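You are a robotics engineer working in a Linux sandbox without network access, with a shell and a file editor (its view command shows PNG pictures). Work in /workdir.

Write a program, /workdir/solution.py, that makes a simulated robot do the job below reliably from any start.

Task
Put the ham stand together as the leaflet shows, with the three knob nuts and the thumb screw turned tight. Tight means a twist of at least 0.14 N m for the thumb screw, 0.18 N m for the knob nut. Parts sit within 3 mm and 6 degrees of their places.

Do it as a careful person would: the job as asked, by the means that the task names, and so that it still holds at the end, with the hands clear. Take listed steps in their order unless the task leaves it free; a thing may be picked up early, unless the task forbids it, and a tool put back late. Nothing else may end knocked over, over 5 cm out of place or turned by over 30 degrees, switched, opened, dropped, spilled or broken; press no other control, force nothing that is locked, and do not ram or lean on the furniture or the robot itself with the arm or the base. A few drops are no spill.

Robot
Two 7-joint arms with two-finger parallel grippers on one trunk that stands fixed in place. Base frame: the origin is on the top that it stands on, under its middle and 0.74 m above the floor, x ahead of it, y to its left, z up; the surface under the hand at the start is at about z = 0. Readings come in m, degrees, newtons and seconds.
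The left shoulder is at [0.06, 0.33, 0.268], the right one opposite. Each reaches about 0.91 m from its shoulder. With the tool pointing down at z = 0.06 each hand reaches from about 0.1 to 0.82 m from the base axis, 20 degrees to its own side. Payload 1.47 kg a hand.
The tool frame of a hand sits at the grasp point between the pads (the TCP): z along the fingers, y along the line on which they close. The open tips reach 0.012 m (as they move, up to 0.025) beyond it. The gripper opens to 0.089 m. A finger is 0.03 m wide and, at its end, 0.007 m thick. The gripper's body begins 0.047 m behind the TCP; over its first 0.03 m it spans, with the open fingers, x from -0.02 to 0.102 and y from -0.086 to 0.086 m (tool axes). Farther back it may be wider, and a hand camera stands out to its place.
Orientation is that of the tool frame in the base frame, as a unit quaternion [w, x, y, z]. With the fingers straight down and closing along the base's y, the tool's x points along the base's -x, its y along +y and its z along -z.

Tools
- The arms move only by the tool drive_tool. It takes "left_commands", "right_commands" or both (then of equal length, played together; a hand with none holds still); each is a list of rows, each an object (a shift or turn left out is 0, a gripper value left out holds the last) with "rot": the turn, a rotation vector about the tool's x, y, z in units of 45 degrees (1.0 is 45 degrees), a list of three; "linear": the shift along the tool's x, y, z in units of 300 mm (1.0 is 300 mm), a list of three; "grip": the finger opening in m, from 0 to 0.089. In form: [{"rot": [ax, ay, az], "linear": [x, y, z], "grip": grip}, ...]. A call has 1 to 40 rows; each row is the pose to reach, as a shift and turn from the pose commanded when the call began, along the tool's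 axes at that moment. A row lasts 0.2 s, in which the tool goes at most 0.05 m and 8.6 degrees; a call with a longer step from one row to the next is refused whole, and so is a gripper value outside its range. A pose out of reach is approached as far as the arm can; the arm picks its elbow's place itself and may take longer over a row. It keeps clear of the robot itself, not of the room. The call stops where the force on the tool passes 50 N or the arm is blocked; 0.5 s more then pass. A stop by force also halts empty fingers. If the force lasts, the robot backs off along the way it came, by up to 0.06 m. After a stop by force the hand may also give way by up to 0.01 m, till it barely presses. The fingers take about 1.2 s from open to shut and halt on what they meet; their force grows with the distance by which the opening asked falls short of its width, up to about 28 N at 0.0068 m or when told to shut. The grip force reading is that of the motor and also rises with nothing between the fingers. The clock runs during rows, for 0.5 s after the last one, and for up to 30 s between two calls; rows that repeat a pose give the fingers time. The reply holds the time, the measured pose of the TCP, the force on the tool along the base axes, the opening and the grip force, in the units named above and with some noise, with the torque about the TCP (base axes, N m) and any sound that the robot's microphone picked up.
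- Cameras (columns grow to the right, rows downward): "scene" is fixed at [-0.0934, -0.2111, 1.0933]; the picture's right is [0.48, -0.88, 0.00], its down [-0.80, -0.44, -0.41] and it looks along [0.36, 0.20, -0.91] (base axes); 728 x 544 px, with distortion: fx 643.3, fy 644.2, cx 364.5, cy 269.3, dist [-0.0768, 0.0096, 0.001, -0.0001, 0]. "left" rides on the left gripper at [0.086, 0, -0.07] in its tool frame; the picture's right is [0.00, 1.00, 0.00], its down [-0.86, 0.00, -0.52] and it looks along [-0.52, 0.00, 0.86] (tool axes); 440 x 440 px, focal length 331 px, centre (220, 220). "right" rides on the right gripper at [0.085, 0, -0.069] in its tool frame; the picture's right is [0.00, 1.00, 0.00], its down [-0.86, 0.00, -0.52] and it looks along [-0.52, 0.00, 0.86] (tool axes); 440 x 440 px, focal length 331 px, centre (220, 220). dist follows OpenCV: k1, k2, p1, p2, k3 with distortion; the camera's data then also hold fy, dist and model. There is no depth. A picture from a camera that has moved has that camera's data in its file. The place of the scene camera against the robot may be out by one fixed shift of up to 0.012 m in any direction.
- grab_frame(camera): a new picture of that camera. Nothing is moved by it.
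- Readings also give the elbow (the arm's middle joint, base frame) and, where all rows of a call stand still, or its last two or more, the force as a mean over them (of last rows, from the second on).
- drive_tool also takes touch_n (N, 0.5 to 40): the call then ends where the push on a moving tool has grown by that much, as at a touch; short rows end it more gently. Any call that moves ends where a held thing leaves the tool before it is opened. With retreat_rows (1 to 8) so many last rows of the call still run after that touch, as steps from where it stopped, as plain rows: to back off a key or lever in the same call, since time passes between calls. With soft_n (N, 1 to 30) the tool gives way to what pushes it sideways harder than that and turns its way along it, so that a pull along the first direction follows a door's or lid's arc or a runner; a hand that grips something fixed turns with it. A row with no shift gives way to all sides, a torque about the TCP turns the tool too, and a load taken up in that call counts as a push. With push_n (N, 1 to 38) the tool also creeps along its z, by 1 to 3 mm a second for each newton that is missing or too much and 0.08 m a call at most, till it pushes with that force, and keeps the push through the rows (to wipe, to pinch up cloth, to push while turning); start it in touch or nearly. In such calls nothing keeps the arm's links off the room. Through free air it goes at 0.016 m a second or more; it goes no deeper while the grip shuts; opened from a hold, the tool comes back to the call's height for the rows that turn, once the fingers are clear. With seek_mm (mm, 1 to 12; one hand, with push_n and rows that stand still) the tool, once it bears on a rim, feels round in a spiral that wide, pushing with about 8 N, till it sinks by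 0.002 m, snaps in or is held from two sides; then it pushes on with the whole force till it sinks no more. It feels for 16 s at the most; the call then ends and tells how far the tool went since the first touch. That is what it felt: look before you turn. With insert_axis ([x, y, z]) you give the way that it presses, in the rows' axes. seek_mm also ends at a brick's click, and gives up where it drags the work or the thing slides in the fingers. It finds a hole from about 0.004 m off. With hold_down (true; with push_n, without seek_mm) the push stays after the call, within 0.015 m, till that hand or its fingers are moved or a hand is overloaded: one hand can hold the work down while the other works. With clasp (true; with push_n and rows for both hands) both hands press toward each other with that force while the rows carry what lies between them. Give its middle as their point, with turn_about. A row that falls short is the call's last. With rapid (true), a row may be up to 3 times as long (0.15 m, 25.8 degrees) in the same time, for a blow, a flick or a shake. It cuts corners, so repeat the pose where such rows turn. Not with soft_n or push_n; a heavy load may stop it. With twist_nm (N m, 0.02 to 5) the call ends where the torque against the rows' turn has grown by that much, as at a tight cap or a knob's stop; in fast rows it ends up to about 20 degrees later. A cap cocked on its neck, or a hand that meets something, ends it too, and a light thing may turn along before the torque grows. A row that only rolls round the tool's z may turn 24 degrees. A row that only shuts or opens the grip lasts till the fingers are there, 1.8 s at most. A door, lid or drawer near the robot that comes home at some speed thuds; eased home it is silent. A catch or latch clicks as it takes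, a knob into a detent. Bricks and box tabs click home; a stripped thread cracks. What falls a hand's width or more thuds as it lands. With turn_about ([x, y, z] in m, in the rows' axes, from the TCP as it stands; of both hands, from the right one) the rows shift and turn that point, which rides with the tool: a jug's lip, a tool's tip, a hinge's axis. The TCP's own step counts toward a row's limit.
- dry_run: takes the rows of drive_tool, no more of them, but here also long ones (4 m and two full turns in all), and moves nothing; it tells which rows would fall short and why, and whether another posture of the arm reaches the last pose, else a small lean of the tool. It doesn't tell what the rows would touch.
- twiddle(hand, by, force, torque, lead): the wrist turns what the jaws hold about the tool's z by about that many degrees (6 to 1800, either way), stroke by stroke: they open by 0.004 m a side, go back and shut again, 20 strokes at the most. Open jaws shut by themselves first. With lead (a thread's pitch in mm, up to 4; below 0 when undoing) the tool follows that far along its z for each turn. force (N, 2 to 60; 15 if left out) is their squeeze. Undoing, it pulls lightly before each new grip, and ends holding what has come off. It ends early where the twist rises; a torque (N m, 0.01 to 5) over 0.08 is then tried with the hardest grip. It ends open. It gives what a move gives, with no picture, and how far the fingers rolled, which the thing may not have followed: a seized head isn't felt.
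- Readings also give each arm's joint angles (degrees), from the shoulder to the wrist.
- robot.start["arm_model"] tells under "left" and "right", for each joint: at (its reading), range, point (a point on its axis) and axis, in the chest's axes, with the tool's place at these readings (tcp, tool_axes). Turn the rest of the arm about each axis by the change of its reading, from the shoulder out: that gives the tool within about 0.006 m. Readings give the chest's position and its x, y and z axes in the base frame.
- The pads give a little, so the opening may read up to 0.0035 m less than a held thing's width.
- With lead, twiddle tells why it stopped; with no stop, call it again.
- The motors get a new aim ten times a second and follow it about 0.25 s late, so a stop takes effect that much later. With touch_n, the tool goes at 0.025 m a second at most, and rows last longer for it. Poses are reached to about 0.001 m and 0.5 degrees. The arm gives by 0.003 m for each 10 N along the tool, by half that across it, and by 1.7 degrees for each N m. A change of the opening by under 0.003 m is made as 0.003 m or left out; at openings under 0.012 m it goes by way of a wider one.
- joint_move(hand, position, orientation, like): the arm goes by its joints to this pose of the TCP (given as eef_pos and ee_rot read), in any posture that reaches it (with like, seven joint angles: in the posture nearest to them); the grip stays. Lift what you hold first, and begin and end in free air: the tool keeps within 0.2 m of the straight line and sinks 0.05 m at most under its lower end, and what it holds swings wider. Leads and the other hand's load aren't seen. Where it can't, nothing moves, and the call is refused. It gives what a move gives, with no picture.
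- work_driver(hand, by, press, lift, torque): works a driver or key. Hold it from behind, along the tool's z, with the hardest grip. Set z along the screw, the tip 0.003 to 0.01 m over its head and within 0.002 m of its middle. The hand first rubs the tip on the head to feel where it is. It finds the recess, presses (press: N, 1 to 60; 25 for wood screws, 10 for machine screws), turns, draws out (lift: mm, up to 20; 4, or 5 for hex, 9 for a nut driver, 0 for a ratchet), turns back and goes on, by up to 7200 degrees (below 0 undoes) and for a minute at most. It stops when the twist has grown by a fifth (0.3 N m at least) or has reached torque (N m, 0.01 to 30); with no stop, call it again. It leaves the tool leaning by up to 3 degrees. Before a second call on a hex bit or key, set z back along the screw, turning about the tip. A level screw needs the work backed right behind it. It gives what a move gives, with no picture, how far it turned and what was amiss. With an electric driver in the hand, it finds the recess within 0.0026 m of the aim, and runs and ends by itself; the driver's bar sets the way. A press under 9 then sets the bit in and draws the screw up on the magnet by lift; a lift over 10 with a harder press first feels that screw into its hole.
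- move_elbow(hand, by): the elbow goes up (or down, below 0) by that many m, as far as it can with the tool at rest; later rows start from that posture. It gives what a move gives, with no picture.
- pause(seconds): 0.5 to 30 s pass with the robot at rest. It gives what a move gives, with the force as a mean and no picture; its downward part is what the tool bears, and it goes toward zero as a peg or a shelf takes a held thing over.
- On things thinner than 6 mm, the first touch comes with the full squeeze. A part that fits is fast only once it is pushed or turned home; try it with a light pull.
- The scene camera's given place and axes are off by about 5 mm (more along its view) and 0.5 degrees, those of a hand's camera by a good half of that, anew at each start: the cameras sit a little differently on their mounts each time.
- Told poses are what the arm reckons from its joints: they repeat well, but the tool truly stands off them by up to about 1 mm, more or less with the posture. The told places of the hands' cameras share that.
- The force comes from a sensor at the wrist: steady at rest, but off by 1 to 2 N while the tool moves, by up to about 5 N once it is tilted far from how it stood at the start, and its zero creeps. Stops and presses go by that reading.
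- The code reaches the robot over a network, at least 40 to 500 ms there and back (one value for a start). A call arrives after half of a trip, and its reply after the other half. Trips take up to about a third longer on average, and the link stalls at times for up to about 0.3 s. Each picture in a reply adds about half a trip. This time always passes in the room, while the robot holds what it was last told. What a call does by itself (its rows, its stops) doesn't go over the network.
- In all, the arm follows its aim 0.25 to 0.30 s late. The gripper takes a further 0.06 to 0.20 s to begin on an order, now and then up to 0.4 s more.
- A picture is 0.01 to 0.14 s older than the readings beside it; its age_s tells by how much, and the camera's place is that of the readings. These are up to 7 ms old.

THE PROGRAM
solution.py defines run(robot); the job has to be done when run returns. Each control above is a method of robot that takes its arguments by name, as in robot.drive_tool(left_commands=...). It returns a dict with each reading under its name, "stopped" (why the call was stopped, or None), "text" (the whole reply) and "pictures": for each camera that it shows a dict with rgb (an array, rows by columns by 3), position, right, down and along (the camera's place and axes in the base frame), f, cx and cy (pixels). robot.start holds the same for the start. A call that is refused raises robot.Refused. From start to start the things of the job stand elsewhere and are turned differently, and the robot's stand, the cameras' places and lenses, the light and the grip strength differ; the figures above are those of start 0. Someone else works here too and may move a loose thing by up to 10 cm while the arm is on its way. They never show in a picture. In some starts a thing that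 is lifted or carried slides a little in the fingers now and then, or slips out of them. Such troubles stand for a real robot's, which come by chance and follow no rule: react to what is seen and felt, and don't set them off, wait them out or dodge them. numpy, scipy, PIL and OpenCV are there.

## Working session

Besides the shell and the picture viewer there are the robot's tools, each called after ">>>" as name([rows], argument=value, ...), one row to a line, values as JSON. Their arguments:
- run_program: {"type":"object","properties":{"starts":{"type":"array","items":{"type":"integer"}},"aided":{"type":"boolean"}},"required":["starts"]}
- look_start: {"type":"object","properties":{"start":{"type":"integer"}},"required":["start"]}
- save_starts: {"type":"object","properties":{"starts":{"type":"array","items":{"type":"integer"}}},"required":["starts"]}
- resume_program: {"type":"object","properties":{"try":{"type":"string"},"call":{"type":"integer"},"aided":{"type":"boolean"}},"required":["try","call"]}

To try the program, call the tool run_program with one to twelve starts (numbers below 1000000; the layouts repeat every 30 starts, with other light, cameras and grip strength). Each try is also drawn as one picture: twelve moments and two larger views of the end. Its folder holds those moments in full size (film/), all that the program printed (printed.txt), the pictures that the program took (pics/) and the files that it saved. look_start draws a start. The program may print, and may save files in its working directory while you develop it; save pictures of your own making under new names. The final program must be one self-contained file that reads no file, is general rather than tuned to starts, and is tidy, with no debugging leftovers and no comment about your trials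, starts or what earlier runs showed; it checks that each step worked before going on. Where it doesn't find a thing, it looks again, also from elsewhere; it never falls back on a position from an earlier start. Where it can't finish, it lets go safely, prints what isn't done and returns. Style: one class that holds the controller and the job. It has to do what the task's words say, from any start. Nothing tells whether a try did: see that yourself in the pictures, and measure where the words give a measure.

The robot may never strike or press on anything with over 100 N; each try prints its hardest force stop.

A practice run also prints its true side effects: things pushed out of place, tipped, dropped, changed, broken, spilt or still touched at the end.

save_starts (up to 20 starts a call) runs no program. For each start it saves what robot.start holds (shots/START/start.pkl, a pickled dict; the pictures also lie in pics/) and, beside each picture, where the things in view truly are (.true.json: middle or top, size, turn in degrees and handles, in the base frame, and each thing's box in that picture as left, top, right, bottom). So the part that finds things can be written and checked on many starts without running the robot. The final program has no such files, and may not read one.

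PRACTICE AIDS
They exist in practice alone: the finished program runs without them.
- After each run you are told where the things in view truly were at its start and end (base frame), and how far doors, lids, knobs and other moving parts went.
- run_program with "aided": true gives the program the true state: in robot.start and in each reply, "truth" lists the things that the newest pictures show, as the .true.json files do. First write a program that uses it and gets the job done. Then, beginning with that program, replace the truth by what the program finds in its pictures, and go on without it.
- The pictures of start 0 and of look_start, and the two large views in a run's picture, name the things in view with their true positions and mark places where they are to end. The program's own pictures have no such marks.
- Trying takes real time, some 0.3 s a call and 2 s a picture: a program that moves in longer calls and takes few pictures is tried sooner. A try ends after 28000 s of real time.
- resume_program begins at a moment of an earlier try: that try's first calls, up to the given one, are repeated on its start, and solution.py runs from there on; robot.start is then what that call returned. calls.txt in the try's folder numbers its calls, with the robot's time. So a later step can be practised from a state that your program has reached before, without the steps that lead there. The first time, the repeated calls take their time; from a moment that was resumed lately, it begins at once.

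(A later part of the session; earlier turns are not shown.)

```bash
cd /workdir; sed -n 520,720p src/e_job.py; cat dev/ff.sh dev/r2.py dev/build.sh dev/debug.py; ls dev tmp
```

```text
            self.drive(line(self.tool(), plan.pose @ board.grip.pose, 0.005, 1.5), touch_n=25)
            self.release()
            self.resight(board, [self.look()], spread(2, 2, 0.2, 0.03, 0.03, 2), spread(5, 5, 0.2, 0.03, 0.03, 6))

    def above(self, step):
        """How far the held part is above its seat."""
        return (inverse(self.seat(step)) @ self.held.pose)[2, 3]

    def set_in(self, step, way):
        """Brings the held part over its seat, lines it up by eye, and lowers it by touch."""
        def target(height):
            return shift(z=height) @ self.seats(step).poses[way] @ self.held.grip.pose

        views = []
        for height, lead in ((step.entry + LIFT, self.travel), (step.entry + 0.008, self.move)):
            lead(target(height))
            views.append(self.look())
            self.sight_held(views[-1])
            self.sight_seat(step, views)
        self.move(target(step.entry + 0.003))
        for height, stride in ((step.entry - 0.005, 0.0012), (0.004, 0.005), (-0.004, 0.0012)):
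            if height < self.above(step) and self.feel(target(height), 4 if step.twist else 6, stride):
                break
        enough = step.entry - 0.003 if step.twist else min(0.0025, step.entry / 4)
        if self.above(step) > enough:
            self.drive([self.tool()] * 3, push_n=10, seek_mm=3, insert_axis=(-self.tool()[2, :3]).tolist())
        if self.above(step) > enough:
            self.move(shift(z=step.entry + 0.02 - self.above(step)) @ self.tool())
            raise RuntimeError(f"the {step.name} did not go in")
        if step.twist:
            self.drive([swung(self.tool(), self.held.pose[:3, 3], -yaw) for yaw in range(5, 31, 5)], push_n=3)

    # ------------------------------------------------------------------------------------ turning

    def strokes(self, arc, width):
        """Turns the knob on by quick strokes, most of a turn in all. Tells whether its twist rose."""
        marks = [*arc[:-1:3], arc[-1]]
        poses, openings = marks + marks[::-1], [width - SQUEEZE] * len(marks) + [width + 0.008] * len(marks)
        count = 40 // len(poses)
        return bool(self.drive(poses * count, openings * count, twist_nm=0.22))

    def rewind(self, arc, width):
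        self.fingers(width + 0.008)
        self.move(arc[0])

    def tighten(self, step, arc, width):
        """Turns the knob on in small steps, till it is well tight or the fingers slip. Tells whether it is tight."""
        self.rewind(arc, width)
        idle, twists, most = self.reading("torque")[2], [0.0] * 3, 0.0
        self.fingers(width - SQUEEZE)
        for _ in range(3 * min(len(arc) - 1, 8)):
            self.drive([self.tool() @ turn(z=NOTCH / 3)] * 2)
            twists.append(self.reading("torque")[2] - idle)
            twist = np.mean(twists[-3:])
            most = max(most, twist)
            if most > step.twist + 0.09 or (most > step.twist and twist < most - 0.06):
                break
        return most > step.twist

    def turn_home(self, step, arc, width):
        """Runs the knob down its thread and tightens it. Tells whether it got tight, and then still holds it."""
        for left in range(math.ceil(1.3 * step.entry / PITCH), 0, -1):
            if self.strokes(arc, width) or left == 1:
                if self.tighten(step, arc, width):
                    return True
                self.rewind(arc, width)
        return False

    def straighten(self, bearer):
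        """Turns a part that the gripped screw has dragged along back to the middle of its play. Tells whether it is there."""
        for _ in range(5):
            views = [self.look()]
            self.sight_turn(bearer, views, range(-12, 13, 6))
            pose = self.sighted(bearer, views, spread(0.7, 0.7, 0.3, 0.5, 0.5, 3), spread(2, 2, 0.5, 1.5, 1.5, 5))
            if pose is None:
                break
            bearer.pose, off = pose, heading(inverse(self.mounted["board"].pose) @ pose)
            if abs(off) < 2:
                return True
            beyond = off - np.clip(off, -PLAY, PLAY)
            self.drive([self.tool() @ turn(z=roll) for roll in (*np.linspace(0, off + beyond, 8), off, off)])
        return False

    def screw_down(self, step):
        """Turns the knob of this step till it is tight, with the hand that has more room for it."""
        knob, width = self.mounted[step.name], GRIPS[step.kind][0].width
        hand, arc = self.arc(step, self.seat(step), self.things(knob))
        if len(arc) < 5:
            self.at_a_loss(f"no hand has room to turn the {step.name}")
        self.take_turn(hand)
        self.travel(shift(z=LIFT) @ arc[0], width + 0.012)
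        before = self.seat(step)
        self.sight_seat(step, [self.look()])
        arc = shift(*(self.seat(step) - before)[:3, 3]) @ arc
        self.move(shift(z=step.entry + 0.016) @ arc[0])
        tight = not self.feel(arc[0], 6) and self.turn_home(step, arc, width)
        self.assume(step, 0.0 if tight else step.entry / 3)
        square = tight and (step.on == "board" or self.straighten(self.mounted[step.on]))
        self.fingers(width + 0.012)
        self.move(shift(z=LIFT) @ self.tool(), 0.02)
        if not square:
            raise RuntimeError(f"the {step.on} does not stand square" if tight else f"the {step.name} does not get tight")

    # -------------------------------------------------------------------------------------- steps

    def fetch(self, step):
        """Brings a part into this step's seat, or else to where it can be gripped better."""
        if not self.parts(step.kind):
            self.survey()
        seat = self.seat(step)[:3, 3]
        parts = [self.held] if self.held else sorted(self.parts(step.kind), key=lambda one: math.dist(one.pose[:3, 3], seat))
        if not parts:
            raise RuntimeError(f"no {step.kind} is to be seen")
        direct = [(plan, part) for part in parts for plan in self.plans(part, self.seats(step))[:1]]
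        plan, part = min(direct, key=lambda pair: pair[0].cost) if direct else (self.detour(parts[0], step), parts[0])
        if not self.held:
            self.pick(part, plan)
        if not direct:
            self.put_down(plan.pose)
            return
        self.set_in(step, plan.way)
        self.loose = [other for other in self.loose if other is not part]
        self.mounted[step.name] = part
        self.assume(step, self.above(step) if step.twist else 0.0)
        self.release()

    def sits(self, step, views, slack):
        """Whether these views show the step's part square to its seat, and at most so far off it."""
        self.sight_seat(step, views)
        part = self.mounted[step.name]
        if step.twist:
            self.sight_turn(part, views, range(0, 60, 12))
        pose = self.sighted(part, views, spread(0.7, 0.7, 1, 0.7, 0.7, 3), spread(3, 3, 5, 5, 5, 6))
        part.pose, part.lost = part.pose if pose is None else pose, pose is None
        off = inverse(self.seat(step)) @ part.pose
        distance, angle = apart(turn(z=heading(off)) if step.twist else EYE, off)
        return not part.lost and distance < slack and angle < 5

    def check(self, step, views, slack):
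        """Looks from up to three sides till it is sure that the step's part sits right. Tells whether it does."""
        while not (views and self.sits(step, views, slack)):
            view = len(views) < 3 and self.vantage(self.seat(step)[:3, 3], 0.22, views)
            if not view:
                return False
            views.append(view)
        return True

    def advance(self, step):
        """One go at a step, from however things stand. Tells whether the step is done."""
        if "board" not in self.mounted:
            self.survey()
        while lost := [thing for thing in [self.mounted["board"], *self.loose] if thing.lost]:
            self.find(lost[0])
        if not self.held and "cradle block" not in self.mounted:
            self.make_room()
        views = []
        if step.name not in self.mounted:
            self.fetch(step)
            if step.name not in self.mounted:
                return False
            views.append(self.look())
        if not self.check(step, views, step.entry + 0.002 if step.twist else 0.003):
            self.mounted[step.name].sunk = step.entry
            self.loose.append(self.mounted.pop(step.name))
            raise RuntimeError(f"the {step.name} does not sit right")
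        if step.twist:
            self.screw_down(step)
            if not self.check(step, [self.look()], 0.003):
                raise RuntimeError(f"the {step.name} is tight but not down on its seat")
        return True

    def mount(self, step):
        self.balked, self.margin = [], 0.002
        for _ in range(TRIES):
            try:
                if self.advance(step):
                    return True
            except (RuntimeError, self.robot.Refused) as trouble:
                print(f"{step.name}: {trouble}")
        return False

    def work(self):
        left = STEPS
        try:
            self.unfold()
            left = list(itertools.dropwhile(self.mount, STEPS))
            if self.held:
                self.put_back()
            self.park()
        except (RuntimeError, self.robot.Refused) as trouble:
            print(trouble)
        print("Not done: " + ", ".join(step.name for step in left) if left else "The ham stand is put together.")


def run(robot):
    HamStand(robot).work()
#!/bin/bash
cd /workdir; export OMP_NUM_THREADS=1 OPENBLAS_NUM_THREADS=1
timeout 570 python3 dev/fake.py "list(${1:-range(30)})[::2]" > tmp/f0.txt 2>&1 &
timeout 570 python3 dev/fake.py "list(${1:-range(30)})[1::2]" > tmp/f1.txt 2>&1; wait
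cat tmp/f0.txt tmp/f1.txt | grep -v "put together" | uniq -c | sed 's/^ *1 //; s/[a-z]*:[lr]0\(w[0-9]*\)\?>0\(\/[lr]\(158\|75\|68\)\)\? *//g' | cut -c1-200
__name__='x'; exec(open('/workdir/dev/fake.py').read())
_route=route; seen=[]
def route(arm,start,goal,balls,things):
    r=_route(arm,start,goal,balls,things)
    if not r and len(seen)<2:
        seen.append(1); print('start',np.round(start[:3,3],3),'%.0f'%heading(start),'goal',np.round(goal[:3,3],3),'%.0f'%heading(goal),'lean %.0f %.0f'%(lean(start),lean(goal)))
        for height in sorted({0.0, start[2, 3], goal[2, 3], *np.arange(0.12, 0.56, 0.08)}):
            first, last = raised(arm, start, height), raised(arm, goal, height)
            if first is None or last is None: print('%.2f'%height,'unreach',first is None,last is None); continue
            poses = np.array([start, *line(start, first), *sweep(arm, *postures(arm, np.array([first, last]))[0]), *line(last, goal)])
            q=postures(arm,poses)[0]; R=np.array([clearance(arm,q,balls,[t]) for t in things]); k,i=np.unravel_index(R.argmin(),R.shape)
            print('%.2f'%height,things[k].kind,'%.3f'%R.min(),i,len(poses),np.round(poses[i,:3,3],3),'%.0f'%heading(poses[i]),'ends %.3f %.3f'%(R[:,0].min(),R[:,-1].min()))
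    return r
TRIES=4
for n in eval(sys.argv[1]): seen.clear(); f=Fake(n); f.work(); print(f.ev, np.round(f.mounted['board'].pose[:3,3],3),heading(f.mounted['board'].pose))
#!/bin/bash
cd /workdir
python3 - "$@" <<'P'
import sys
t='\n\n'.join(open(f'/workdir/src/{n}.py').read().strip('\n')+'\n' for n in('a_geometry','b_shapes','c_vision','d_arms','e_job'))
for extra in sys.argv[1:]: t+=open(f'/workdir/dev/{extra}.py').read()
open('/workdir/solution.py','w').write(t); compile(t,'solution.py','exec'); print(len(t.splitlines()),'lines')
P


# ===== development logging =====
import pickle, time, traceback, sys
KINDS={'ham stand board':'board','column':'column','square arm':'arm','hoop':'hoop','cradle block':'block','swivel cradle':'cradle','drip dish':'dish','knob nut':'nut','thumb screw':'screw','leaflet':'leaflet'}
class Spy:
    def __init__(s,r): s._r=r; s.start=r.start; s.Refused=r.Refused; s.n=0; s.f=open('dbg.txt','w'); s.truth=[]; s.tw=[]; s.t0=time.time()
    def say(s,*a): print(*a,file=s.f,flush=True)
    def __getattr__(s,name):
        f=getattr(s._r,name)
        def g(**kw):
            s.n+=1
            try: o=f(**kw)
            except s.Refused as e: s.say(s.n,name,'REFUSED',e); raise
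            if name=='grab_frame': s.truth=o.get('truth') or []; s.say(s.n,'pic',kw['camera']); return o
            h=s.job.hand; who=[]; fr=sys._getframe()
            while fr:
                if fr.f_code.co_name in('feel','fingers','travel','move','park','strokes','tighten','straighten','vantage','set_in','grasp','release','put_down','make_room','screw_down','pick') and fr.f_code.co_name not in who: who.append(fr.f_code.co_name)
                fr=fr.f_back
            s.tw.append(o[h+'_torque'][2])
            if o['time_s']>CAP: raise TimeoutError('time cap')
            rows=kw.get(h+'_commands',[]); opt={k:(v if not isinstance(v,float) else round(v,2)) for k,v in kw.items() if k in('touch_n','push_n','seek_mm','twist_nm','soft_n')}
            extra={k:v for k,v in o.items() if not k.startswith(('left_','right_','chest','text','truth','pic','stopped','time_s')) and 'joints allow' not in k}
            s.say(s.n,f"{o['time_s']:.0f}s",name[:5],'<'.join(who[:2]),h[0],len(rows),opt or '',np.round(np.array(o[h+'_eef_pos'])*1000,1).tolist(),'y%.1f'%heading(Rotation.from_quat(np.roll(o[h+'_ee_rot'],-1)).as_matrix()),'F',o.get(h+'_mean force',o[h+'_contact_force']),'T',o[h+'_torque'],'w',o[h+'_width'],o[h+'_gripper_force'],'j',[round(a) for a in o[h+'_joint angles'][1:4]],(o['stopped'] or '').replace('; the commanded pose is now the measured one',''),extra or '')
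            return o
        return g
class Debug(HamStand):
    def __init__(s,r):
        super().__init__(Spy(r)); s.robot.job=s; s.say=s.robot.say; s.fits=[]; s.views={}
    def look(s):
        v=super().look(); v.n=s.robot.n; v.truth=s.robot.truth; return v
    def err(s,kind,pose):
        sh=SHAPES[kind]; p=moved(pose,sh.corners); c=moved(pose,sh.middle)
        T=[t for t in s.robot.truth if KINDS.get(t['name'])==kind]
        if not T: return ''
        t=min(T,key=lambda t:math.dist(t['centre'],c)); m=360/sh.turns
        return 'err %s yaw%.0f tilt %.0f/%s'%(np.round((c-t['centre'])*1000,1).tolist(),(heading(pose)-t['yaw']+m/2)%m-m/2,math.degrees(math.acos(min(1,pose[2,2]))),t['tilt'])
    def sighted(s,thing,views,unsure,wider,pivot=None):
        fs=[fitted(thing,views,s.things(),one,pivot) for one in(unsure,wider)]
        pose=super().sighted(thing,views,unsure,wider,pivot)
        d=lambda p:'%s %.1fd'%(np.round((moved(p,thing.shape.middle)-moved(thing.pose,thing.shape.middle))*1000,1).tolist(),apart(p,thing.pose)[1])
        s.say('   fit',len(s.fits),thing.kind,'held' if pivot is not None else '','%.2f/%.2f L%.0f'%(fs[0].support,fs[1].support,fs[0].length),*(['NONE'] if pose is None else [d(pose),s.err(thing.kind,pose)]))
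        for v in views: s.views[v.n]=dict(hand=[h for h in HANDS if s.cameras[h] is v.camera][0],told=v.told,tool=v.tool,focal=v.focal,centre=v.centre,error=v.camera.error,table=v.camera.table,width=v.width,held=[(r.kind,r.pose) for r in v.riders[1:]])
        s.fits.append(dict(kind=thing.kind,prior=thing.pose,pose=pose,views=[v.n for v in views],others=[(t.kind,t.pose) for t in s.things(thing)],unsure=unsure,wider=wider,pivot=pivot,truth=s.robot.truth,near=fs[0].pose,far=fs[1].pose))
        return pose
    def take_stock(s,views):
        t=time.process_time(); ok=super().take_stock(views); s.robot.truth=[t for v in views for t in v.truth]
        s.say('STOCK',ok,'cpu %.1f'%(time.process_time()-t))
        for t in s.things()[3:]: s.say('   ',t.kind,np.round(t.pose[:3,3]*1000,1).tolist(),'%.0f'%heading(t.pose),'%.2f'%getattr(t,'support',0),s.err(t.kind,t.pose))
        return ok
    def advance(s,step):
        s.say('== STEP',step.name,'after call',s.robot.n)
        try: return super().advance(step)
        except RuntimeError as e: s.say('!! TROUBLE',e); raise
        finally: pickle.dump((s.views,s.fits),open('fits.pkl','wb'))
    def mount(s,step):
        if s.mounted and step.on not in s.mounted: return True
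        ok=super().mount(step)
        if not ok:
            s.say('!!!! FAILED',step.name); print('FAILED',step.name)
            if s.held: s.put_back()
        return True
    def grasp(s,part,plan):
        s.say('-- grasp',part.kind,plan.hand,'lean %.0f > %.0f'%(lean(part.pose@plan.grip.pose),lean(plan.pose@plan.grip.pose)),'w',plan.grip.width); super().grasp(part,plan)
    def above(s,step):
        a=super().above(step); off=inverse(s.seat(step))@s.held.pose
        if getattr(s,'_n',0)!=s.robot.n: s._n=s.robot.n; s.say('   above',np.round(off[:3,3]*1000,1).tolist())
        return a
    def sits(s,step,views,slack):
        m=super().sits(step,views,slack); off=inverse(s.seat(step))@s.mounted[step.name].pose; s.say('   misfit',step.name,np.round(off[:3,3]*1000,1).tolist(),'%.1f'%heading(off),m); return m
    def tighten(s,*a):
        s.robot.tw=[]; r=super().tighten(*a); s.say('   TW',r,s.robot.tw[3:]); return r
    def straighten(s,b):
        r=super().straighten(b); s.say('   STRAIGHT',r,'%.1f'%heading(inverse(s.mounted['board'].pose)@b.pose)); return r
_new_view=new_view
def new_view(picture,camera,position,width):
    v=_new_view(picture,camera,position,width); v.width=width; return v
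def run(robot):
    job=Debug(robot)
    try: job.work()
    except Exception: job.say(traceback.format_exc()); print(traceback.format_exc()[-600:])
    job.say('END',job.state['time_s'],'wall',round(time.time()-job.robot.t0))
TRIES=6; CAP=1150
dev:
base.py
build.sh
c1.py
c2.py
c3.py
c4.py
c5.py
c6.py
cal.py
cn.py
data.py
debug.py
e1.py
e2.py
e3.py
e4.py
e5.py
e6.py
e7.py
ed.py
fake.py
ff.sh
fv.py
k1.py
kin.py
m1.py
m2.py
m3.py
map.py
meas.py
ov.py
p1.py
p2.py
p3.py
r1.py
r2.py
sheet.py
sm.py
t1.py
t2.py
t3.py
t4.py
t5.py
v1.py
v2.py
v3.py
v4.py
v5.py
v6.py
v7.py
x1.py
x2.py

tmp:
a.png
b.png
c.png
cams.pkl
edit1.py
edit2.py
f0.txt
f1.txt
f2.txt
known0.pkl
known1.pkl
known10.pkl
known11.pkl
known12.pkl
known13.pkl
known14.pkl
known15.pkl
known16.pkl
known17.pkl
known18.pkl
known19.pkl
known2.pkl
known20.pkl
known21.pkl
known22.pkl
known23.pkl
known24.pkl
known25.pkl
known26.pkl
known3.pkl
known4.pkl
known5.pkl
known6.pkl
known7.pkl
known8.pkl
known9.pkl
o1.txt
o2.txt
par.pkl
par2.pkl
src_v1
src_v2
src_v3
t3a.txt
```

```bash
cd /workdir; cat src/a_geometry.py src/b_shapes.py
```

```text
"""Puts the ham stand together as its leaflet shows.

The hand cameras find each part by its outline and its edges. A part is picked with a grip that
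also fits at its place (by way of the table if there is none), set in by touch and checked by eye.
Poses are 4 x 4 matrices in the base frame, in metres; shapes are written in millimetres.
"""
import contextlib
import functools
import itertools
import math
from types import SimpleNamespace as Record

import cv2
import numpy as np
from scipy import fft
from scipy.spatial import ConvexHull
from scipy.spatial.transform import Rotation

MM = 0.001
HANDS = ("left", "right")
EYE = np.eye(4)


# ------------------------------------------------------------------------------------------ poses

def shift(x=0.0, y=0.0, z=0.0):
    pose = np.eye(4)
    pose[:3, 3] = x, y, z
    return pose


def turn(x=0.0, y=0.0, z=0.0):
    """The pose of a rotation vector in degrees."""
    pose = np.eye(4)
    pose[:3, :3] = cv2.Rodrigues(np.radians([x, y, z]))[0]
    return pose


def frame(axes, origin):
    """The pose with these three axes, made exactly square."""
    left, _, right = np.linalg.svd(np.transpose(axes))
    pose = shift(*origin)
    pose[:3, :3] = left @ right
    return pose


def inverse(pose):
    return np.linalg.inv(pose)


def moved(pose, points):
    return points @ pose[:3, :3].T + pose[:3, 3]


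def rotation_vector(pose):
    """A pose's rotation vector in degrees."""
    return Rotation.from_matrix(pose[:3, :3]).as_rotvec(degrees=True)


def apart(one, other):
    """The distance and the angle between two poses."""
    step = inverse(one) @ other
    return np.linalg.norm(step[:3, 3]), np.linalg.norm(rotation_vector(step))


def heading(pose):
    return math.degrees(math.atan2(pose[1, 0], pose[0, 0]))


def swung(pose, point, degrees):
    """The pose turned about the upright line through a point."""
    return shift(*point) @ turn(z=degrees) @ shift(*-point) @ pose


def between(one, other, count):
    """Poses that lead in a straight line to the other pose, without the first."""
    step = inverse(one) @ other
    spin = rotation_vector(step)
    return [one @ shift(*step[:3, 3] * k / count) @ turn(*spin * k / count) for k in range(1, count + 1)]


def unit(vectors):
    return vectors / np.maximum(np.linalg.norm(vectors, axis=-1, keepdims=True), 1e-12)


# ----------------------------------------------------------------------------------------- shapes

def oblong(width, length, x=0.0, y=0.0):
    return np.array([[-1, -1], [1, -1], [1, 1], [-1, 1]]) * (width / 2, length / 2) + (x, y)


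def circle(diameter, x=0.0, y=0.0, sides=12, lobe=0.0):
    angle = np.arange(sides) * 2 * np.pi / sides
    radius = diameter / 2 - lobe * np.cos(6 * angle)
    return np.c_[x + radius * np.cos(angle), y + radius * np.sin(angle)]


def level(outline, z):
    return np.c_[outline, np.full(len(outline), z)] * MM


def lofted(layers, place=EYE, seen=True, plain=True):
    """A convex solid through level outlines, each with its height.

    seen tells whether its edges show as modelled, plain whether it has the thing's main colour.
    """
    rings = np.array([moved(place, level(outline, z)) for outline, z in layers])
    ahead, up = np.roll(rings, -1, 1), np.broadcast_to(place[:3, 2], rings[:1].shape)
    sides = unit(np.cross((ahead - rings)[:-1], np.diff(rings, axis=0)))
    around = np.concatenate([-up, sides, up])
    edges = [*zip(*(one.reshape(-1, 3) for one in (rings, ahead, around[:-1], around[1:]))),
             *zip(*(one.reshape(-1, 3) for one in (rings[:-1], rings[1:], np.roll(sides, 1, 1), sides)))]
    outlines = [*np.stack([rings[:-1], ahead[:-1], ahead[1:], rings[1:]], 2).reshape(-1, 4, 3), rings[0], rings[-1]]
    normals = [*sides.reshape(-1, 3), -up[0, 0], up[0, 0]]
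    return Record(corners=np.vstack(rings), edges=edges if seen else [],
                  planes=np.array([[*normal, -normal @ outline[0]] for outline, normal in zip(outlines, normals)]),
                  faces=[(outline, normal, plain) for outline, normal in zip(outlines, normals)])


def prism(outline, low, high, top=None, place=EYE, seen=True, plain=True):
    return lofted([(outline, low), (outline if top is None else top, high)], place, seen, plain)


def mark(outline, z, facing=1):
    """The edges of a figure on a level face, such as the mouth of a hole."""
    points, normal = level(outline, z), np.array([0.0, 0.0, facing])
    return [(points[k - 1], points[k], normal, normal) for k in range(len(points))]


def holes(places, low, high):
    rims = [circle(diameter, x, y) for diameter, x, y in places]
    return [edge for rim in rims for edge in mark(rim, high) + mark(rim, low, -1)]


def depth_outside(planes, points):
    """How far each point lies outside each convex solid (below 0: inside)."""
    flat = planes.reshape(-1, 4)
    return (points @ flat[:, :3].T + flat[:, 3]).reshape(len(points), *planes.shape[:2]).max(2)


def shape(colour, solids, marks=(), rests=((0, 0, -1),), turns=1, spacing=5.0):
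    """A thing made of convex solids.

    rests are the directions that can point down when it lies loose; turns is how often it looks
    alike in one turn about its z. Its edges are kept as samples: point, direction, the normals of
    the two faces, the length stood for, and whether the edge shows only as a contour.
    """
    most = max(len(solid.planes) for solid in solids)
    planes = np.array([np.resize(solid.planes, (most, 4)) for solid in solids])
    samples = []
    for start, end, one, other in [edge for solid in solids for edge in solid.edges] + list(marks):
        length = np.linalg.norm(end - start)
        count = max(1, round(length / (spacing * MM)))
        for along in (np.arange(count) + 0.5) / count:
            samples.append(np.r_[start + along * (end - start), unit(end - start), one, other,
                                 length / count, one is not other and one @ other > 0.8])
    samples = np.array(samples)
    for own, other in ((samples[:, 6:9], samples[:, 9:12]), (samples[:, 9:12], samples[:, 6:9])):
        inward = unit((own * other).sum(1, keepdims=True) * own - other)
        probes = samples[:, :3] + 0.2 * MM * own + 0.4 * MM * inward
        samples[depth_outside(planes, probes).min(1) < 0, 12] = 0
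    samples = samples[samples[:, 12] > 0]
    corners = np.vstack([solid.corners for solid in solids])
    middle = (corners.min(0) + corners.max(0)) / 2
    hull = ConvexHull(corners).equations
    lying = []
    for down in rests:
        face = hull[np.argmax(hull[:, :3] @ unit(np.array(down, float)))]
        across = unit(np.eye(3)[np.argmin(np.abs(face[:2]) + (0, 1e-3))])
        across = unit(across - face[:3] * (across @ face[:3]))
        pose = inverse(frame([across, np.cross(-face[:3], across), -face[:3]], middle))
        lying.append(shift(z=-moved(pose, corners)[:, 2].min()) @ pose)
    rings, normals, plain = zip(*[face for solid in solids for face in solid.faces])
    return Record(colour=colour, solids=[solid.corners for solid in solids], planes=planes, edges=samples,
                  corners=corners, middle=middle, radius=np.linalg.norm(corners - middle, axis=1).max(),
                  rings=np.vstack(rings), ends=np.cumsum([0] + [len(ring) for ring in rings]),
                  centres=np.array([ring.mean(0) for ring in rings]), normals=np.array(normals),
                  plain=np.array(plain), rests=lying, turns=turns)


def pin(diameter, length, plain=True):
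    """A round pin whose lower end is tapered."""
    return [prism(circle(diameter - 2.5), 0, 2, circle(diameter), seen=False, plain=plain),
            prism(circle(diameter), 2, length, plain=plain)]


ACROSS = frame([(0, 1, 0), (0, 0, 1), (1, 0, 0)], (0, 0, 0))  # outlines in y and z, drawn out along x


def hoop_shape():
    outer, inner = circle(78.2, 0, 69.5, 24), circle(70.0, 0, 69.5, 24)
    ring = [prism(np.array([outer[k - 1], outer[k], inner[k], inner[k - 1]]), -11, 11, place=ACROSS)
            for k in range(24)]
    return shape("black", ring + [prism(oblong(22, 26), 104.5, 114), prism(oblong(22, 26), 26, 34.5),
                                  prism(oblong(14, 14), 0, 26)],
                 mark(circle(8.2), 114), [(1, 0, 0)], turns=2)


def cradle_shape():
    wing = np.array([[14.6, 26], [49.6, 58], [46.9, 61], [13.1, 30]])
    base = np.array([[-14.6, 26], [14.6, 26], [13.1, 30], [-13.1, 30]])
    sheet = [prism(part, -22, 22, place=ACROSS) for part in (wing, base, wing[::-1] * (-1, 1))]
    return shape("mirror", sheet + [prism(circle(24), 19, 26)] + pin(12, 19),
                 rests=[(0, 0, -1), (0, 1, -0.8), (1, 0, 0), (0, 0, 1)], turns=2)


def dish_shape():
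    outer, inner = oblong(55.6, 109.6), oblong(51, 105)
    walls = [prism(np.array([outer[k - 1], outer[k], inner[k], inner[k - 1]]), 2, 24) for k in range(4)]
    return shape("mirror", walls + [prism(outer, 0, 2)], rests=[(0, 0, -1), (0, 0, 1), (0, 1, 0)], turns=2, spacing=7)


def knob(low, high, across, lobe=1.14, inset=2.64, bevel=1.6):
    """A six-lobed head with a bevelled top; only its round core hides what lies behind it."""
    side = circle(across, sides=36, lobe=lobe)
    head = lofted([(side, low), (side, high - bevel), (side * (1 - inset / across), high)])
    head.planes = prism(circle(across - inset - 2 * lobe), low, high).planes
    return head


STUDS = ((-135, -60), (-135, 60), (40, 0))
LEAN = shift(y=-0.095) @ turn(x=-30)
SHAPES = {
    "board": shape("wood", [prism(oblong(380, 170), 0, 26)]
                   + [prism(circle(8, x, y, 6), 26, top, seen=False)
                      for (x, y), top in zip(STUDS + ((80, 0),), (43, 43, 58, 39))],
                   mark(oblong(58.3, 112.3, -45), 26), spacing=8),
    "leaflet": shape("grey", [prism(oblong(420, 4), 0, 303, place=LEAN),
                               prism(oblong(420, 190), 0, 1, seen=False)], spacing=15),
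    "rack": shape("orange", [prism(oblong(170, 60), 0, 32)], turns=2, spacing=8),
    "tray": shape("orange", [prism(oblong(200, 60), 0, 24)], mark(circle(14, 35), 24) + mark(circle(10, -70), 24),
                  spacing=8),
    "column": shape("black", [prism(oblong(50, 156), 0, 5), prism(oblong(30, 30), 5, 85)],
                    holes([(8.8, 0, -60), (8.8, 0, 60)], 0, 5) + mark(oblong(23, 23), 85) + mark(oblong(30.2, 30.2), 5),
                    [(0, 0, -1), (1, 0, 0.13), (0, 1, 0.8)], turns=2),
    "block": shape("brown", [prism(oblong(150, 50), 0, 20)], holes([(9, -50, 0), (9, -10, 0), (13, 45, 0)], 0, 20),
                   [(0, 0, -1), (0, 1, 0)]),
    "cradle": cradle_shape(),
    "arm": shape("mirror", [prism(oblong(22, 22), 0, 125)], mark(oblong(15, 15), 125) + mark(oblong(15, 15), 0, -1),
                 [(0, 0, -1), (1, 0, 0)], turns=4, spacing=4),
    "hoop": hoop_shape(),
    "dish": dish_shape(),
    "nut": shape("black", [knob(7.4, 19, 29.7), prism(circle(17), 0, 7.4, plain=False)], holes([(8.8, 0, 0)], 0, 19),
                 [(0, 0, -1), (0, 0, 1), (0, 1, 0)], turns=6),
    "screw": shape("red", [knob(26, 38, 31.5), prism(circle(16), 19, 26, plain=False)] + pin(8, 19, plain=False),
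                   rests=[(0, 0, -1), (0, 1, -0.5), (0, 1, 0), (0, 0, 1)], turns=6),
    "pole": shape("black", [prism(circle(96), 0, 85), prism(oblong(175, 60, -23), 85, 120),
                            prism(circle(40, -15), 120, 900, circle(40, -230))], spacing=50),
    "mount": shape("grey", [prism(circle(132), 0, 15), prism(circle(100), 15, 150), prism(circle(125), 150, 330),
                            prism(oblong(50, 60, -65), 15, 60)], spacing=50),
    "limb": shape("grey", [prism(circle(290) * (0.45, 1), 195, 345), prism(circle(160), 300, 620, circle(170, 130)),
                           prism(oblong(500, 160, 370), 470, 680)], spacing=50),
}


def thing_at(kind, pose, sunk=0.0):
    """A thing of the room. sunk is how deep it stands in a socket."""
    return Record(kind=kind, shape=SHAPES[kind], pose=pose, sunk=sunk, lost=False)


def finger_reach(width):
    """How far the fingertips stand beyond the TCP at this opening."""
    return math.sqrt(0.055 ** 2 - (width / 2 - 0.009) ** 2) - 0.0299


def knuckle(width):
    """Where the outer knuckle's elbow is, as the tool's y and z."""
    return np.interp(width, (0, 0.031, 0.089), (0.045, 0.056, 0.077)), np.interp(width, (0, 0.031, 0.089), (-0.04, -0.046, -0.069))


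@functools.lru_cache(maxsize=64)
def finger_shape(width):
    """Both fingers in the tool frame, with the edges that the hand's own camera sees against the room."""
    inner, tip = width / 2 / MM, finger_reach(width) / MM
    outline = np.array([[(-14, -0.2, -33), (-14, -0.2, -6)], [(-10, -0.2, -1.75), (9, -0.2, -1.75)],
                        [(14.3, 2.8, -0.7), (14.3, 5.6, -0.7)], [(15, 7.7, -16), (15, 7.7, -4)]]) + (0, inner, tip)
    seen = unit(np.array([1.0, 0.0, -1.0]))
    solids = []
    for side in (EYE, turn(z=180)):
        solids += [prism(oblong(28, 7.6, 0, inner + 3.7), tip - 39, tip - 1.6, place=side, seen=False),
                   prism(oblong(30, 16, 0, inner + 9), tip - 48, tip - 5, oblong(18, 10, 0, inner + 6), side, seen=False),
                   prism(oblong(30, 5.5, 0, inner + 4.9), tip - 39, tip - 0.7, place=side, seen=False),
                   prism(oblong(34, 50, 0, knuckle(width)[0] / MM - 15), tip - 72, tip - 41, oblong(32, 17, 0, inner + 10.5),
                         side, seen=False)]
    return shape("black", solids, [(*line * (MM, side * MM, MM), seen, seen) for line in outline for side in (1, -1)], spacing=1.5)
```

```bash
cd /workdir; cat src/c_vision.py
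```

```text
# ----------------------------------------------------------------------------------------- seeing

# Log red / green, log blue / green and a range of log brightness, all against the table's green.
PALETTE = (("green", 0.0, 0.0, -0.9, 0.5), ("black", 0.19, 0.24, -4.0, -0.45), ("black", 0.08, 0.08, -4.0, -1.15),
           ("grey", 0.21, 0.21, -0.25, 2.0), ("wood", 0.43, -0.09, 0.05, 1.0), ("orange", 0.51, -0.1, -1.5, -0.15),
           ("brown", 0.51, 0.03, -1.5, -0.35), ("red", 0.85, 0.2, -1.5, 0.5))
ALIKE = {"mirror": {"grey": 1.0}, "grey": {"grey": 1.0, "wood": 0.6, "orange": 0.6, "brown": 0.6, "black": 0.6},
         "wood": {"wood": 1.0, "orange": 0.6}, "orange": {"orange": 1.0, "wood": 0.7, "brown": 0.7},
         "brown": {"brown": 1.0, "orange": 0.8}, "black": {"black": 1.0}, "red": {"red": 1.0}}
FAINT = 0.016  # the step in felt brightness that counts as half an edge
CELL = 0.004  # of the map of the table
CORNER = np.array([-0.2, -1.0])
CELLS = (275, 500)


def spread(x, y, z, about_x, about_y, about_z):
    """How unsure a pose is, from millimetres and degrees."""
    return np.r_[np.array([x, y, z]) * MM, np.radians([about_x, about_y, about_z])]


def log_light(rgb):
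    return np.log(cv2.GaussianBlur(rgb.astype(np.float32), (0, 0), 0.8) + 5)


def table_light(views):
    """The log colour of the table, which is the greenest fifth of these views."""
    light = np.vstack([log_light(view.rgb).reshape(-1, 3)[::7] for view in views])
    green = light @ (-1, 2, -1)
    return np.median(light[green > np.percentile(green, 80)], 0)


def colour_shares(view):
    """For each colour of the palette, how likely each pixel has it."""
    light = log_light(view.rgb) - view.camera.table
    red, blue, bright = np.minimum(light[..., 0] - light[..., 1], 0.85), light[..., 2] - light[..., 1], light.mean(2)
    misfits = np.array([((red - a) ** 2 + (blue - b) ** 2) / 0.06 ** 2 + (bright - np.clip(bright, low, high)) ** 2 / 0.1 ** 2
                        for _, a, b, low, high in PALETTE])
    odds = np.exp((misfits.min(0) - misfits) / 2)
    shares = {}
    for (colour, *_), share in zip(PALETTE, odds / odds.sum(0)):
        shares[colour] = shares.get(colour, 0) + share
    return shares


def eye_pose(view):
    return view.told @ view.camera.error


def projected(view, points):
    """The pixels of these points, and their depths."""
    seen = moved(inverse(eye_pose(view)), points)
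    return seen[..., :2] / np.maximum(seen[..., 2:], 0.01) * view.focal + view.centre, seen[..., 2]


def flattened(view, picture, corner, cell, size, height):
    """A picture of this view laid onto the level plane at a height; columns run along x, rows along y."""
    plane = inverse(eye_pose(view)) @ [[cell, 0, corner[0]], [0, cell, corner[1]], [0, 0, height], [0, 0, 1]]
    lens = np.array([[view.focal, 0, view.centre[0]], [0, view.focal, view.centre[1]], [0, 0, 1]])
    flat = cv2.warpPerspective(picture, lens @ plane[:3], size, flags=cv2.INTER_LINEAR | cv2.WARP_INVERSE_MAP)
    flat[plane[2, 0] * np.arange(size[0]) + plane[2, 1] * np.arange(size[1])[:, None] + plane[2, 2] < 0.01] = 0
    return flat


def silhouette(view, things, margin):
    """The pixels that these things cover."""
    mask = np.zeros(view.rgb.shape[:2], np.uint8)
    for thing in things:
        for corners in thing.shape.solids:
            pixels, depth = projected(view, moved(thing.pose, corners))
            if depth.min() > 0:
                cv2.fillConvexPoly(mask, cv2.convexHull(np.round(pixels).astype(np.int32)), 1)
    return cv2.dilate(mask, np.ones((2 * margin + 1,) * 2)) > 0


def table_map(views):
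    """Which cells of the map show the bare table in these views."""
    green = sum(flattened(view, colour_shares(view)["green"], CORNER, CELL, CELLS, 0.0) > 0.7 for view in views)
    return cv2.morphologyEx((green > 0).astype(np.uint8), cv2.MORPH_OPEN, np.ones((7, 7)))


def table_outline(bare):
    """The convex outline of the table, from the large patches of its map."""
    _, labels, stats, _ = cv2.connectedComponentsWithStats(bare)
    large = 1 + np.flatnonzero(stats[1:, cv2.CC_STAT_AREA] > 0.1 * stats[1:, cv2.CC_STAT_AREA].max())
    return cv2.convexHull(cv2.findNonZero(np.isin(labels, large).astype(np.uint8)))[:, 0] * CELL + CORNER


def evidence(view, colour, known, outline):
    """For each pixel: what it says for a thing of this colour, what it says just beside one, and whether it counts."""
    eye = eye_pose(view)
    rows, columns = np.indices(view.rgb.shape[:2])
    rays = np.dstack([columns - view.centre[0], rows - view.centre[1], np.full(rows.shape, view.focal)]) @ eye[:3, :3].T
    ground = (eye[:2, 3] + rays[..., :2] * eye[2, 3] / np.maximum(-rays[..., 2:], 1e-3) - CORNER) / CELL
    table = cv2.fillConvexPoly(np.zeros(CELLS[::-1], np.uint8), np.round((outline - CORNER) / CELL).astype(np.int32), 1)
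    counts = cv2.remap(table, ground.astype(np.float32), None, cv2.INTER_NEAREST) > 0
    bearers = [thing for thing in known if thing.kind in ("board", "rack", "tray")]
    counts &= ~silhouette(view, [thing for thing in known if thing.kind not in ("board", "rack", "tray")] + view.riders, 2)
    own = sum(share * view.colours[name] for name, share in ALIKE[colour].items())
    bare = view.colours["green"]
    for thing in bearers:
        wooden = silhouette(view, [thing], 2) * sum(view.colours[name] for name in ("wood", "orange", "brown"))
        if colour == "brown" and thing.kind == "board":
            wooden = wooden * (1 - view.colours["brown"])
        own, bare = own * (1 - wooden), np.maximum(bare, wooden)
    near = cv2.dilate(own, np.ones((3, 3)))
    return (np.dstack([1.3 * near - 0.7 * bare * (1 - near) - 0.3, -own, np.ones(own.shape)]) * counts[..., None]).astype(np.float32)


def likely_spots(model, views, clues, count):
    """The spots of the table where the views agree best on the colour of this thing."""
    maps = sum(flattened(view, clue, CORNER, CELL, CELLS, min(model.middle[2], 0.02)) for view, clue in zip(views, clues))
    own = cv2.GaussianBlur(-maps[..., 1] / np.maximum(maps[..., 2], 1), (0, 0), 0.3 * model.radius / CELL)
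    rows, columns = np.nonzero((own == cv2.dilate(own, np.ones((7, 7)))) & (own > 0.015))
    best = np.argsort(-own[rows, columns])[:count]
    return np.c_[columns[best], rows[best]] * CELL + CORNER


def painted(model, pose, eye, corner, cell, size, height):
    """The thing as the eye sees it against a level plane: 2 where its colour shows, 1 where another may."""
    points = moved(pose, model.rings) - eye
    flat = eye[:2] + points[:, :2] * (eye[2] - height) / np.maximum(-points[:, 2:], 0.01)
    pixels = np.round((flat - corner) / cell * 8).astype(np.int32)
    sights, normals = moved(pose, model.centres) - eye, model.normals @ pose[:3, :3].T
    facing = (unit(sights) * normals).sum(1)
    plain = model.plain
    if model.colour == "mirror":
        plain = unit(sights)[:, 2] - 2 * facing * normals[:, 2] > -0.3
    picture = np.zeros((size, size), np.uint8)
    for face in np.argsort(-np.linalg.norm(sights, axis=1)):
        if facing[face] < 0:
            cv2.fillPoly(picture, [pixels[model.ends[face]:model.ends[face + 1]]], 1 + int(plain[face]), shift=3)
    return picture


def matched(model, poses, span, views, clues):
    """The one of these poses, shifted by up to span, whose picture agrees best with the views.

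    area is how much of it the views show, share how far they bear that out (1 at best).
    """
    centre = moved(poses[0], model.middle)
    cell = max(1.3 * MM, model.radius / 22)
    half, play = round(1.35 * model.radius / cell) + 4, round(span / cell)
    corner, size = centre[:2] - half * cell, fft.next_fast_len(2 * (half + play) + 1, True)
    flats = np.array([flattened(view, clue, corner - play * cell, cell, (size, size), centre[2])
                      for view, clue in zip(views, clues)]).transpose(0, 3, 1, 2)
    used = np.argsort(-flats[:, 2].sum((1, 2)))[:3]
    eyes, spectra = [eye_pose(views[k])[:3, 3] for k in used], fft.rfft2(flats[used, :2])
    best, most = Record(pose=poses[0], area=0.0, share=0.0), 0.0
    for pose in poses:
        pictures = [painted(model, pose, eye, corner, cell, 2 * half + 1, centre[2]) for eye in eyes]
        patterns = np.array([[picture == 2, (cv2.dilate(picture, np.ones((7, 7))) > 0) & (picture == 0)]
                             for picture in pictures], np.float32)
        gains = fft.irfft2((spectra * fft.rfft2(patterns, (size, size)).conj()).sum((0, 1)), (size, size))
        _, gain, _, (column, row) = cv2.minMaxLoc(gains[:2 * play + 1, :2 * play + 1])
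        if gain > most:
            shown = flats[used, 2, row:row + 2 * half + 1, column:column + 2 * half + 1] * patterns[:, 0]
            area, most = max(shown.sum(), 0.6 * patterns[0, 0].sum(), 1), gain
            best = Record(pose=shift((column - play) * cell, (row - play) * cell) @ pose, area=area, share=gain / area)
    return best


def resting_matches(model, spot, floor, views, clues):
    """For each way that the thing can rest, the best match near a spot."""
    found = []
    for way, rest in enumerate(model.rests):
        yaws = np.arange(0, 360 / (model.turns if way == 0 else 1), 15)
        match = matched(model, [shift(*spot, floor) @ turn(z=yaw) @ rest for yaw in yaws],
                        0.012 + 0.6 * model.radius, views, clues)
        if match.share > 0.1:
            middle = moved(match.pose, model.middle)
            found.append(matched(model, [swung(match.pose, middle, yaw) for yaw in range(-9, 10, 3)],
                                 0.004 + 0.15 * model.radius, views, clues))
            found[-1].usual = way == 0
    return found


def hidden(points, eye, things):
    """Which points have one of the things between them and the eye."""
    covered = np.zeros(len(points), bool)
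    sights = unit(points - eye)
    for thing in things:
        offset = moved(thing.pose, thing.shape.middle) - eye
        near = np.flatnonzero(np.linalg.norm(np.cross(sights, offset), axis=1) < thing.shape.radius)
        planes = thing.shape.planes
        local = inverse(thing.pose)
        start = moved(local, points[near]) @ planes[..., :3].transpose(0, 2, 1) + planes[:, None, :, 3] + 0.3 * MM
        end = (planes[..., :3] @ moved(local, eye) + planes[..., 3] + 0.3 * MM)[:, None]
        crossing = start / np.where(start == end, 1e-12, start - end)
        enter = np.where(start > 0, np.where(end > 0, 2, crossing), 0).max(2)
        leave = np.where(end > 0, crossing, 1).min(2)
        covered[near] |= (enter < leave).any(0)
    return covered


def edge_samples(view, thing, others, reach):
    """The thing's edges that this view should show, each with the edges that lie across it in the picture."""
    eye = eye_pose(view)
    edges = thing.shape.edges
    sights = moved(inverse(thing.pose), eye[:3, 3]) - edges[:, :3]
    one, other = (sights * edges[:, 6:9]).sum(1) > 0, (sights * edges[:, 9:12]).sum(1) > 0
    points = moved(thing.pose, edges[:, :3])
    pixels, depth = projected(view, points)
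    shown = np.where(edges[:, 13] > 0, one ^ other, one | other) & (depth > 0.02)
    shown &= ((pixels > 3) & (pixels < np.array(view.rgb.shape[1::-1]) - 4)).all(1)
    shown[shown] = ~hidden(points[shown], eye[:3, 3], [thing] + [other for other in others if other is not thing])
    if not shown.any():
        return None
    edges, points, pixels, depth, contour = edges[shown], points[shown], pixels[shown], depth[shown], (one ^ other)[shown]
    slopes = (view.focal * eye[:3, :2].T - (pixels - view.centre)[..., None] * eye[:3, 2]) / depth[:, None, None]
    along = (slopes @ (edges[:, 3:6] @ thing.pose[:3, :3].T)[..., None])[..., 0]
    across = unit(along)[:, ::-1] * (-1, 1)
    offsets = np.arange(-reach - 1, reach + 1.1, 0.5)
    line = pixels[:, None] + offsets[:, None] * across[:, None]
    light = sum(cv2.remap(view.light, (line + step * unit(along)[:, None]).astype(np.float32), None, cv2.INTER_CUBIC,
                          borderMode=cv2.BORDER_REPLICATE) for step in (-1.5, 0, 1.5)).clip(0) / 3
    change, felt = (np.linalg.norm(profile[:, 2:] - profile[:, :-2], axis=2) for profile in (light, light ** 0.23))
    before, peak, after = change[:, :-2], change[:, 1:-1], change[:, 2:]
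    strength = np.where((peak > before) & (peak >= after), 1 - FAINT ** 2 / (felt[:, 1:-1] ** 2 + FAINT ** 2), 0)
    places = offsets[2:-2] + 0.25 * np.clip((after - before) / np.maximum(2 * peak - before - after, 1e-9), -2, 2)
    best = np.argsort(-strength, axis=1)[:, :3 + reach // 3]
    return Record(points=points, slopes=(across[:, None] @ slopes)[:, 0], contour=contour,
                  lengths=np.linalg.norm(along, axis=1) * edges[:, 12],
                  places=np.take_along_axis(places, best, 1), strengths=np.take_along_axis(strength, best, 1))


def joined(samples):
    return Record(**{name: np.concatenate([vars(sample)[name] for sample in samples]) for name in vars(samples[0])})


def levers(samples, pivot):
    """How far each sample moves across its edge, in pixels, for a small shift and turn of this frame."""
    return np.hstack([samples.slopes @ pivot[:3, :3], np.cross(samples.points - pivot[:3, 3], samples.slopes) @ pivot[:3, :3]])


def stepped(step):
    return shift(*step[:3]) @ turn(*np.degrees(step[3:]))


def best_step(samples, lever, unsure, step, starts, widths):
    """The step, out from these starts, that lays the samples best on the picture's edges without straying far."""
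    weights = samples.lengths * np.where(samples.contour, 0.25, 0.15)
    every = np.arange(len(weights))
    limit = math.ceil(np.abs(samples.places).max() + 2 * widths[0])
    offsets = np.arange(-limit, limit + 0.1, 0.25)
    for width in widths:
        pulls = samples.strengths[:, None] * np.exp(-0.5 * ((offsets[:, None] - samples.places[:, None]) / width) ** 2)
        aims, pulls = np.take_along_axis(samples.places, pulls.argmax(2), 1), pulls.max(2) * weights[:, None]
        for repeat in range(4):
            cells = np.clip(np.round(((starts - step) @ lever.T + limit) * 4).astype(int), 0, len(offsets) - 1)
            merit = pulls[every, cells].sum(1) - 0.5 * ((starts / unsure) ** 2).sum(1)
            kept = np.argsort(-merit)[:40]
            starts, cells = starts[kept], cells[kept]
            if repeat < 3:
                pulled = lever.T * (pulls[every, cells] / width ** 2)[:, None]
                starts = np.linalg.solve(pulled @ lever + np.diag(unsure ** -2),
                                         pulled @ (aims[every, cells] + lever @ step)[..., None])[..., 0]
    return starts[0]


def fitted(thing, views, others, unsure, pivot=None):
    """The thing's pose by its edges. unsure is along and about the pivot's axes: upright ones at its foot if none.

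    support is the share of its edges that the pictures show there, length how many pixels of them are in view.
    """
    if pivot is None:
        pivot = shift(*moved(thing.pose, thing.shape.middle)[:2], moved(thing.pose, thing.shape.corners)[:, 2].min())
    trial = Record(**{**vars(thing), "support": 0.0, "length": 0.0})
    nearest = min(np.linalg.norm(moved(thing.pose, thing.shape.middle) - view.told[:3, 3]) for view in views)
    stray = (unsure[:3].max() + 0.5 * unsure[3:].max() * thing.shape.radius) * views[0].focal / nearest
    step, chance = np.zeros(6), np.random.default_rng(0)
    for reach, count in ((int(np.clip(2.5 * stray, 4, 45)), 1500), (6, 1), (3, 1), (3, 0)):
        samples = [edge_samples(view, trial, [other for other in [*others, *view.riders] if other is not thing], reach)
                   for view in views]
        if not any(samples):
            return trial
        samples = joined([sample for sample in samples if sample])
        if count:
            starts = step + chance.normal(size=(count, 6)) * unsure * np.linspace(0, 1.4, count)[:, None]
            step = best_step(samples, levers(samples, pivot @ shift(*step[:3])), unsure, step, starts,
                             np.geomspace(max(reach / 6, 1.0), 0.8, 2 + reach // 15))
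            trial.pose = pivot @ stepped(step) @ inverse(pivot) @ thing.pose
    weights = samples.lengths * np.where(samples.contour, 1.0, 0.6)
    trial.length = weights.sum()
    trial.support = weights @ (samples.strengths * np.exp(-0.5 * samples.places ** 2)).max(1) / trial.length
    return trial


def calibrate(views, things):
    """Finds how a camera really sits on its hand, from its fingers and from things that several of its views show."""
    camera, fingers = views[0].camera, views[0].riders[0]
    seen = fitted(fingers, views[:1], [], spread(3, 3, 3, 0.01, 0.01, 0.01), fingers.pose).pose
    camera.error = inverse(views[0].told) @ fingers.pose @ inverse(seen) @ eye_pose(views[0])
    things = [Record(shape=thing.shape, pose=thing.pose) for thing in things]
    unsure = np.concatenate([spread(3, 3, 3, 0.25, 0.25, 0.25)] + [spread(5, 5, 0.5, 0.1, 0.1, 2)] * len(things))
    done = np.zeros(len(unsure))
    for reach in (9, 5, 3):
        parts, rows = [], []
        for view in views:
            shown = [*things, view.riders[0]]
            for k, thing in enumerate(shown):
                samples = edge_samples(view, thing, shown, reach)
                if samples:
                    lever = np.zeros((len(samples.points), len(shown) + 1, 6))
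                    lever[:, 0], lever[:, 1 + k] = -levers(samples, eye_pose(view)), levers(samples, thing.pose)
                    parts.append(samples)
                    rows.append(lever[:, :-1].reshape(len(lever), -1))
        total = best_step(joined(parts), np.vstack(rows), unsure, done, done[None], (reach / 2.5, reach / 4))
        steps, done = (total - done).reshape(-1, 6), total
        camera.error = camera.error @ stepped(steps[0])
        for thing, step in zip(things, steps[1:]):
            thing.pose = thing.pose @ stepped(step)


def picture_pose(picture):
    return frame([picture["right"], picture["down"], picture["along"]], picture["position"])


def new_view(picture, camera, position, width):
    """A hand camera's picture, taken with the TCP at this position. Its riders are what goes along with the hand."""
    tool = picture_pose(picture) @ inverse(camera.mount)
    tool[:3, 3] = position
    light = cv2.GaussianBlur((picture["rgb"].astype(np.float32) / 255) ** 2.2, (0, 0), 0.6)
    return Record(rgb=picture["rgb"], light=light, colours=None, camera=camera, told=tool @ camera.mount,
                  focal=picture["f"], centre=np.array([picture["cx"], picture["cy"]]) - 0.5,
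                  tool=tool, riders=[Record(shape=finger_shape(round(width, 4)), pose=tool)])


def floor_at(spot, known):
    """The height of what would bear a loose thing at this spot."""
    for thing in known:
        if thing.kind == "board" and depth_outside(thing.shape.planes, moved(inverse(thing.pose), np.array([[*spot, 0.01]]))).min() < 0:
            return 0.026
    return 0.0


def settled(thing, known, tolerance):
    """The nearest pose in which the thing rests on what is under it, if that is within a tolerance; else its own."""
    middle = moved(thing.pose, thing.shape.middle)
    spins = [turn(z=360 * k / thing.shape.turns) for k in range(thing.shape.turns)]
    rest = max((rest @ spin for rest in thing.shape.rests for spin in spins), key=lambda one: one[2, :3] @ thing.pose[2, :3])
    level = turn(z=heading(thing.pose @ inverse(rest))) @ rest
    pose = shift(*(middle - moved(level, thing.shape.middle))[:2], floor_at(middle[:2], known)) @ level
    return pose if np.abs(moved(pose - thing.pose, thing.shape.corners)).max() < tolerance else thing.pose


def searched(kind, views, known, outline):
    """The best match for a thing of this kind among what the known things leave unexplained, or None."""
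    model = SHAPES[kind]
    for view in views:
        view.colours = view.colours or colour_shares(view)
    clues = [evidence(view, model.colour, known, outline) for view in views]
    spots = [resting_matches(model, spot, floor_at(spot, known), views, clues) for spot in likely_spots(model, views, clues, 4)]
    spots = sorted(filter(None, spots), key=lambda matches: -max(match.share for match in matches))
    found = []
    for matches in spots[:2]:
        fits = []
        for match, flip in itertools.product(matches, (0, 180) if kind in ("board", "block", "tray") else (0,)):
            guess = thing_at(kind, swung(match.pose, moved(match.pose, model.middle), flip))
            loose = 2 + 30 * model.radius
            fit = fitted(guess, views, known, spread(loose, loose, 1.5, 0.5, 0.5, 4))
            fit.pose = settled(fit, known, 1.0)
            fits.append(Record(**vars(fit), area=match.area, share=match.share, usual=match.usual))
        area, length = max(1, *[fit.area for fit in fits]), max(1, *[fit.length for fit in fits])
        found.append(max(fits, key=lambda fit: fit.share * fit.area / area + 2 * (fit.support - 0.5) * fit.length / length
                         + 0.2 * fit.usual))
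    return max((fit for fit in found if fit.share + fit.support > 1.1), key=lambda fit: fit.share + fit.support, default=None)
```

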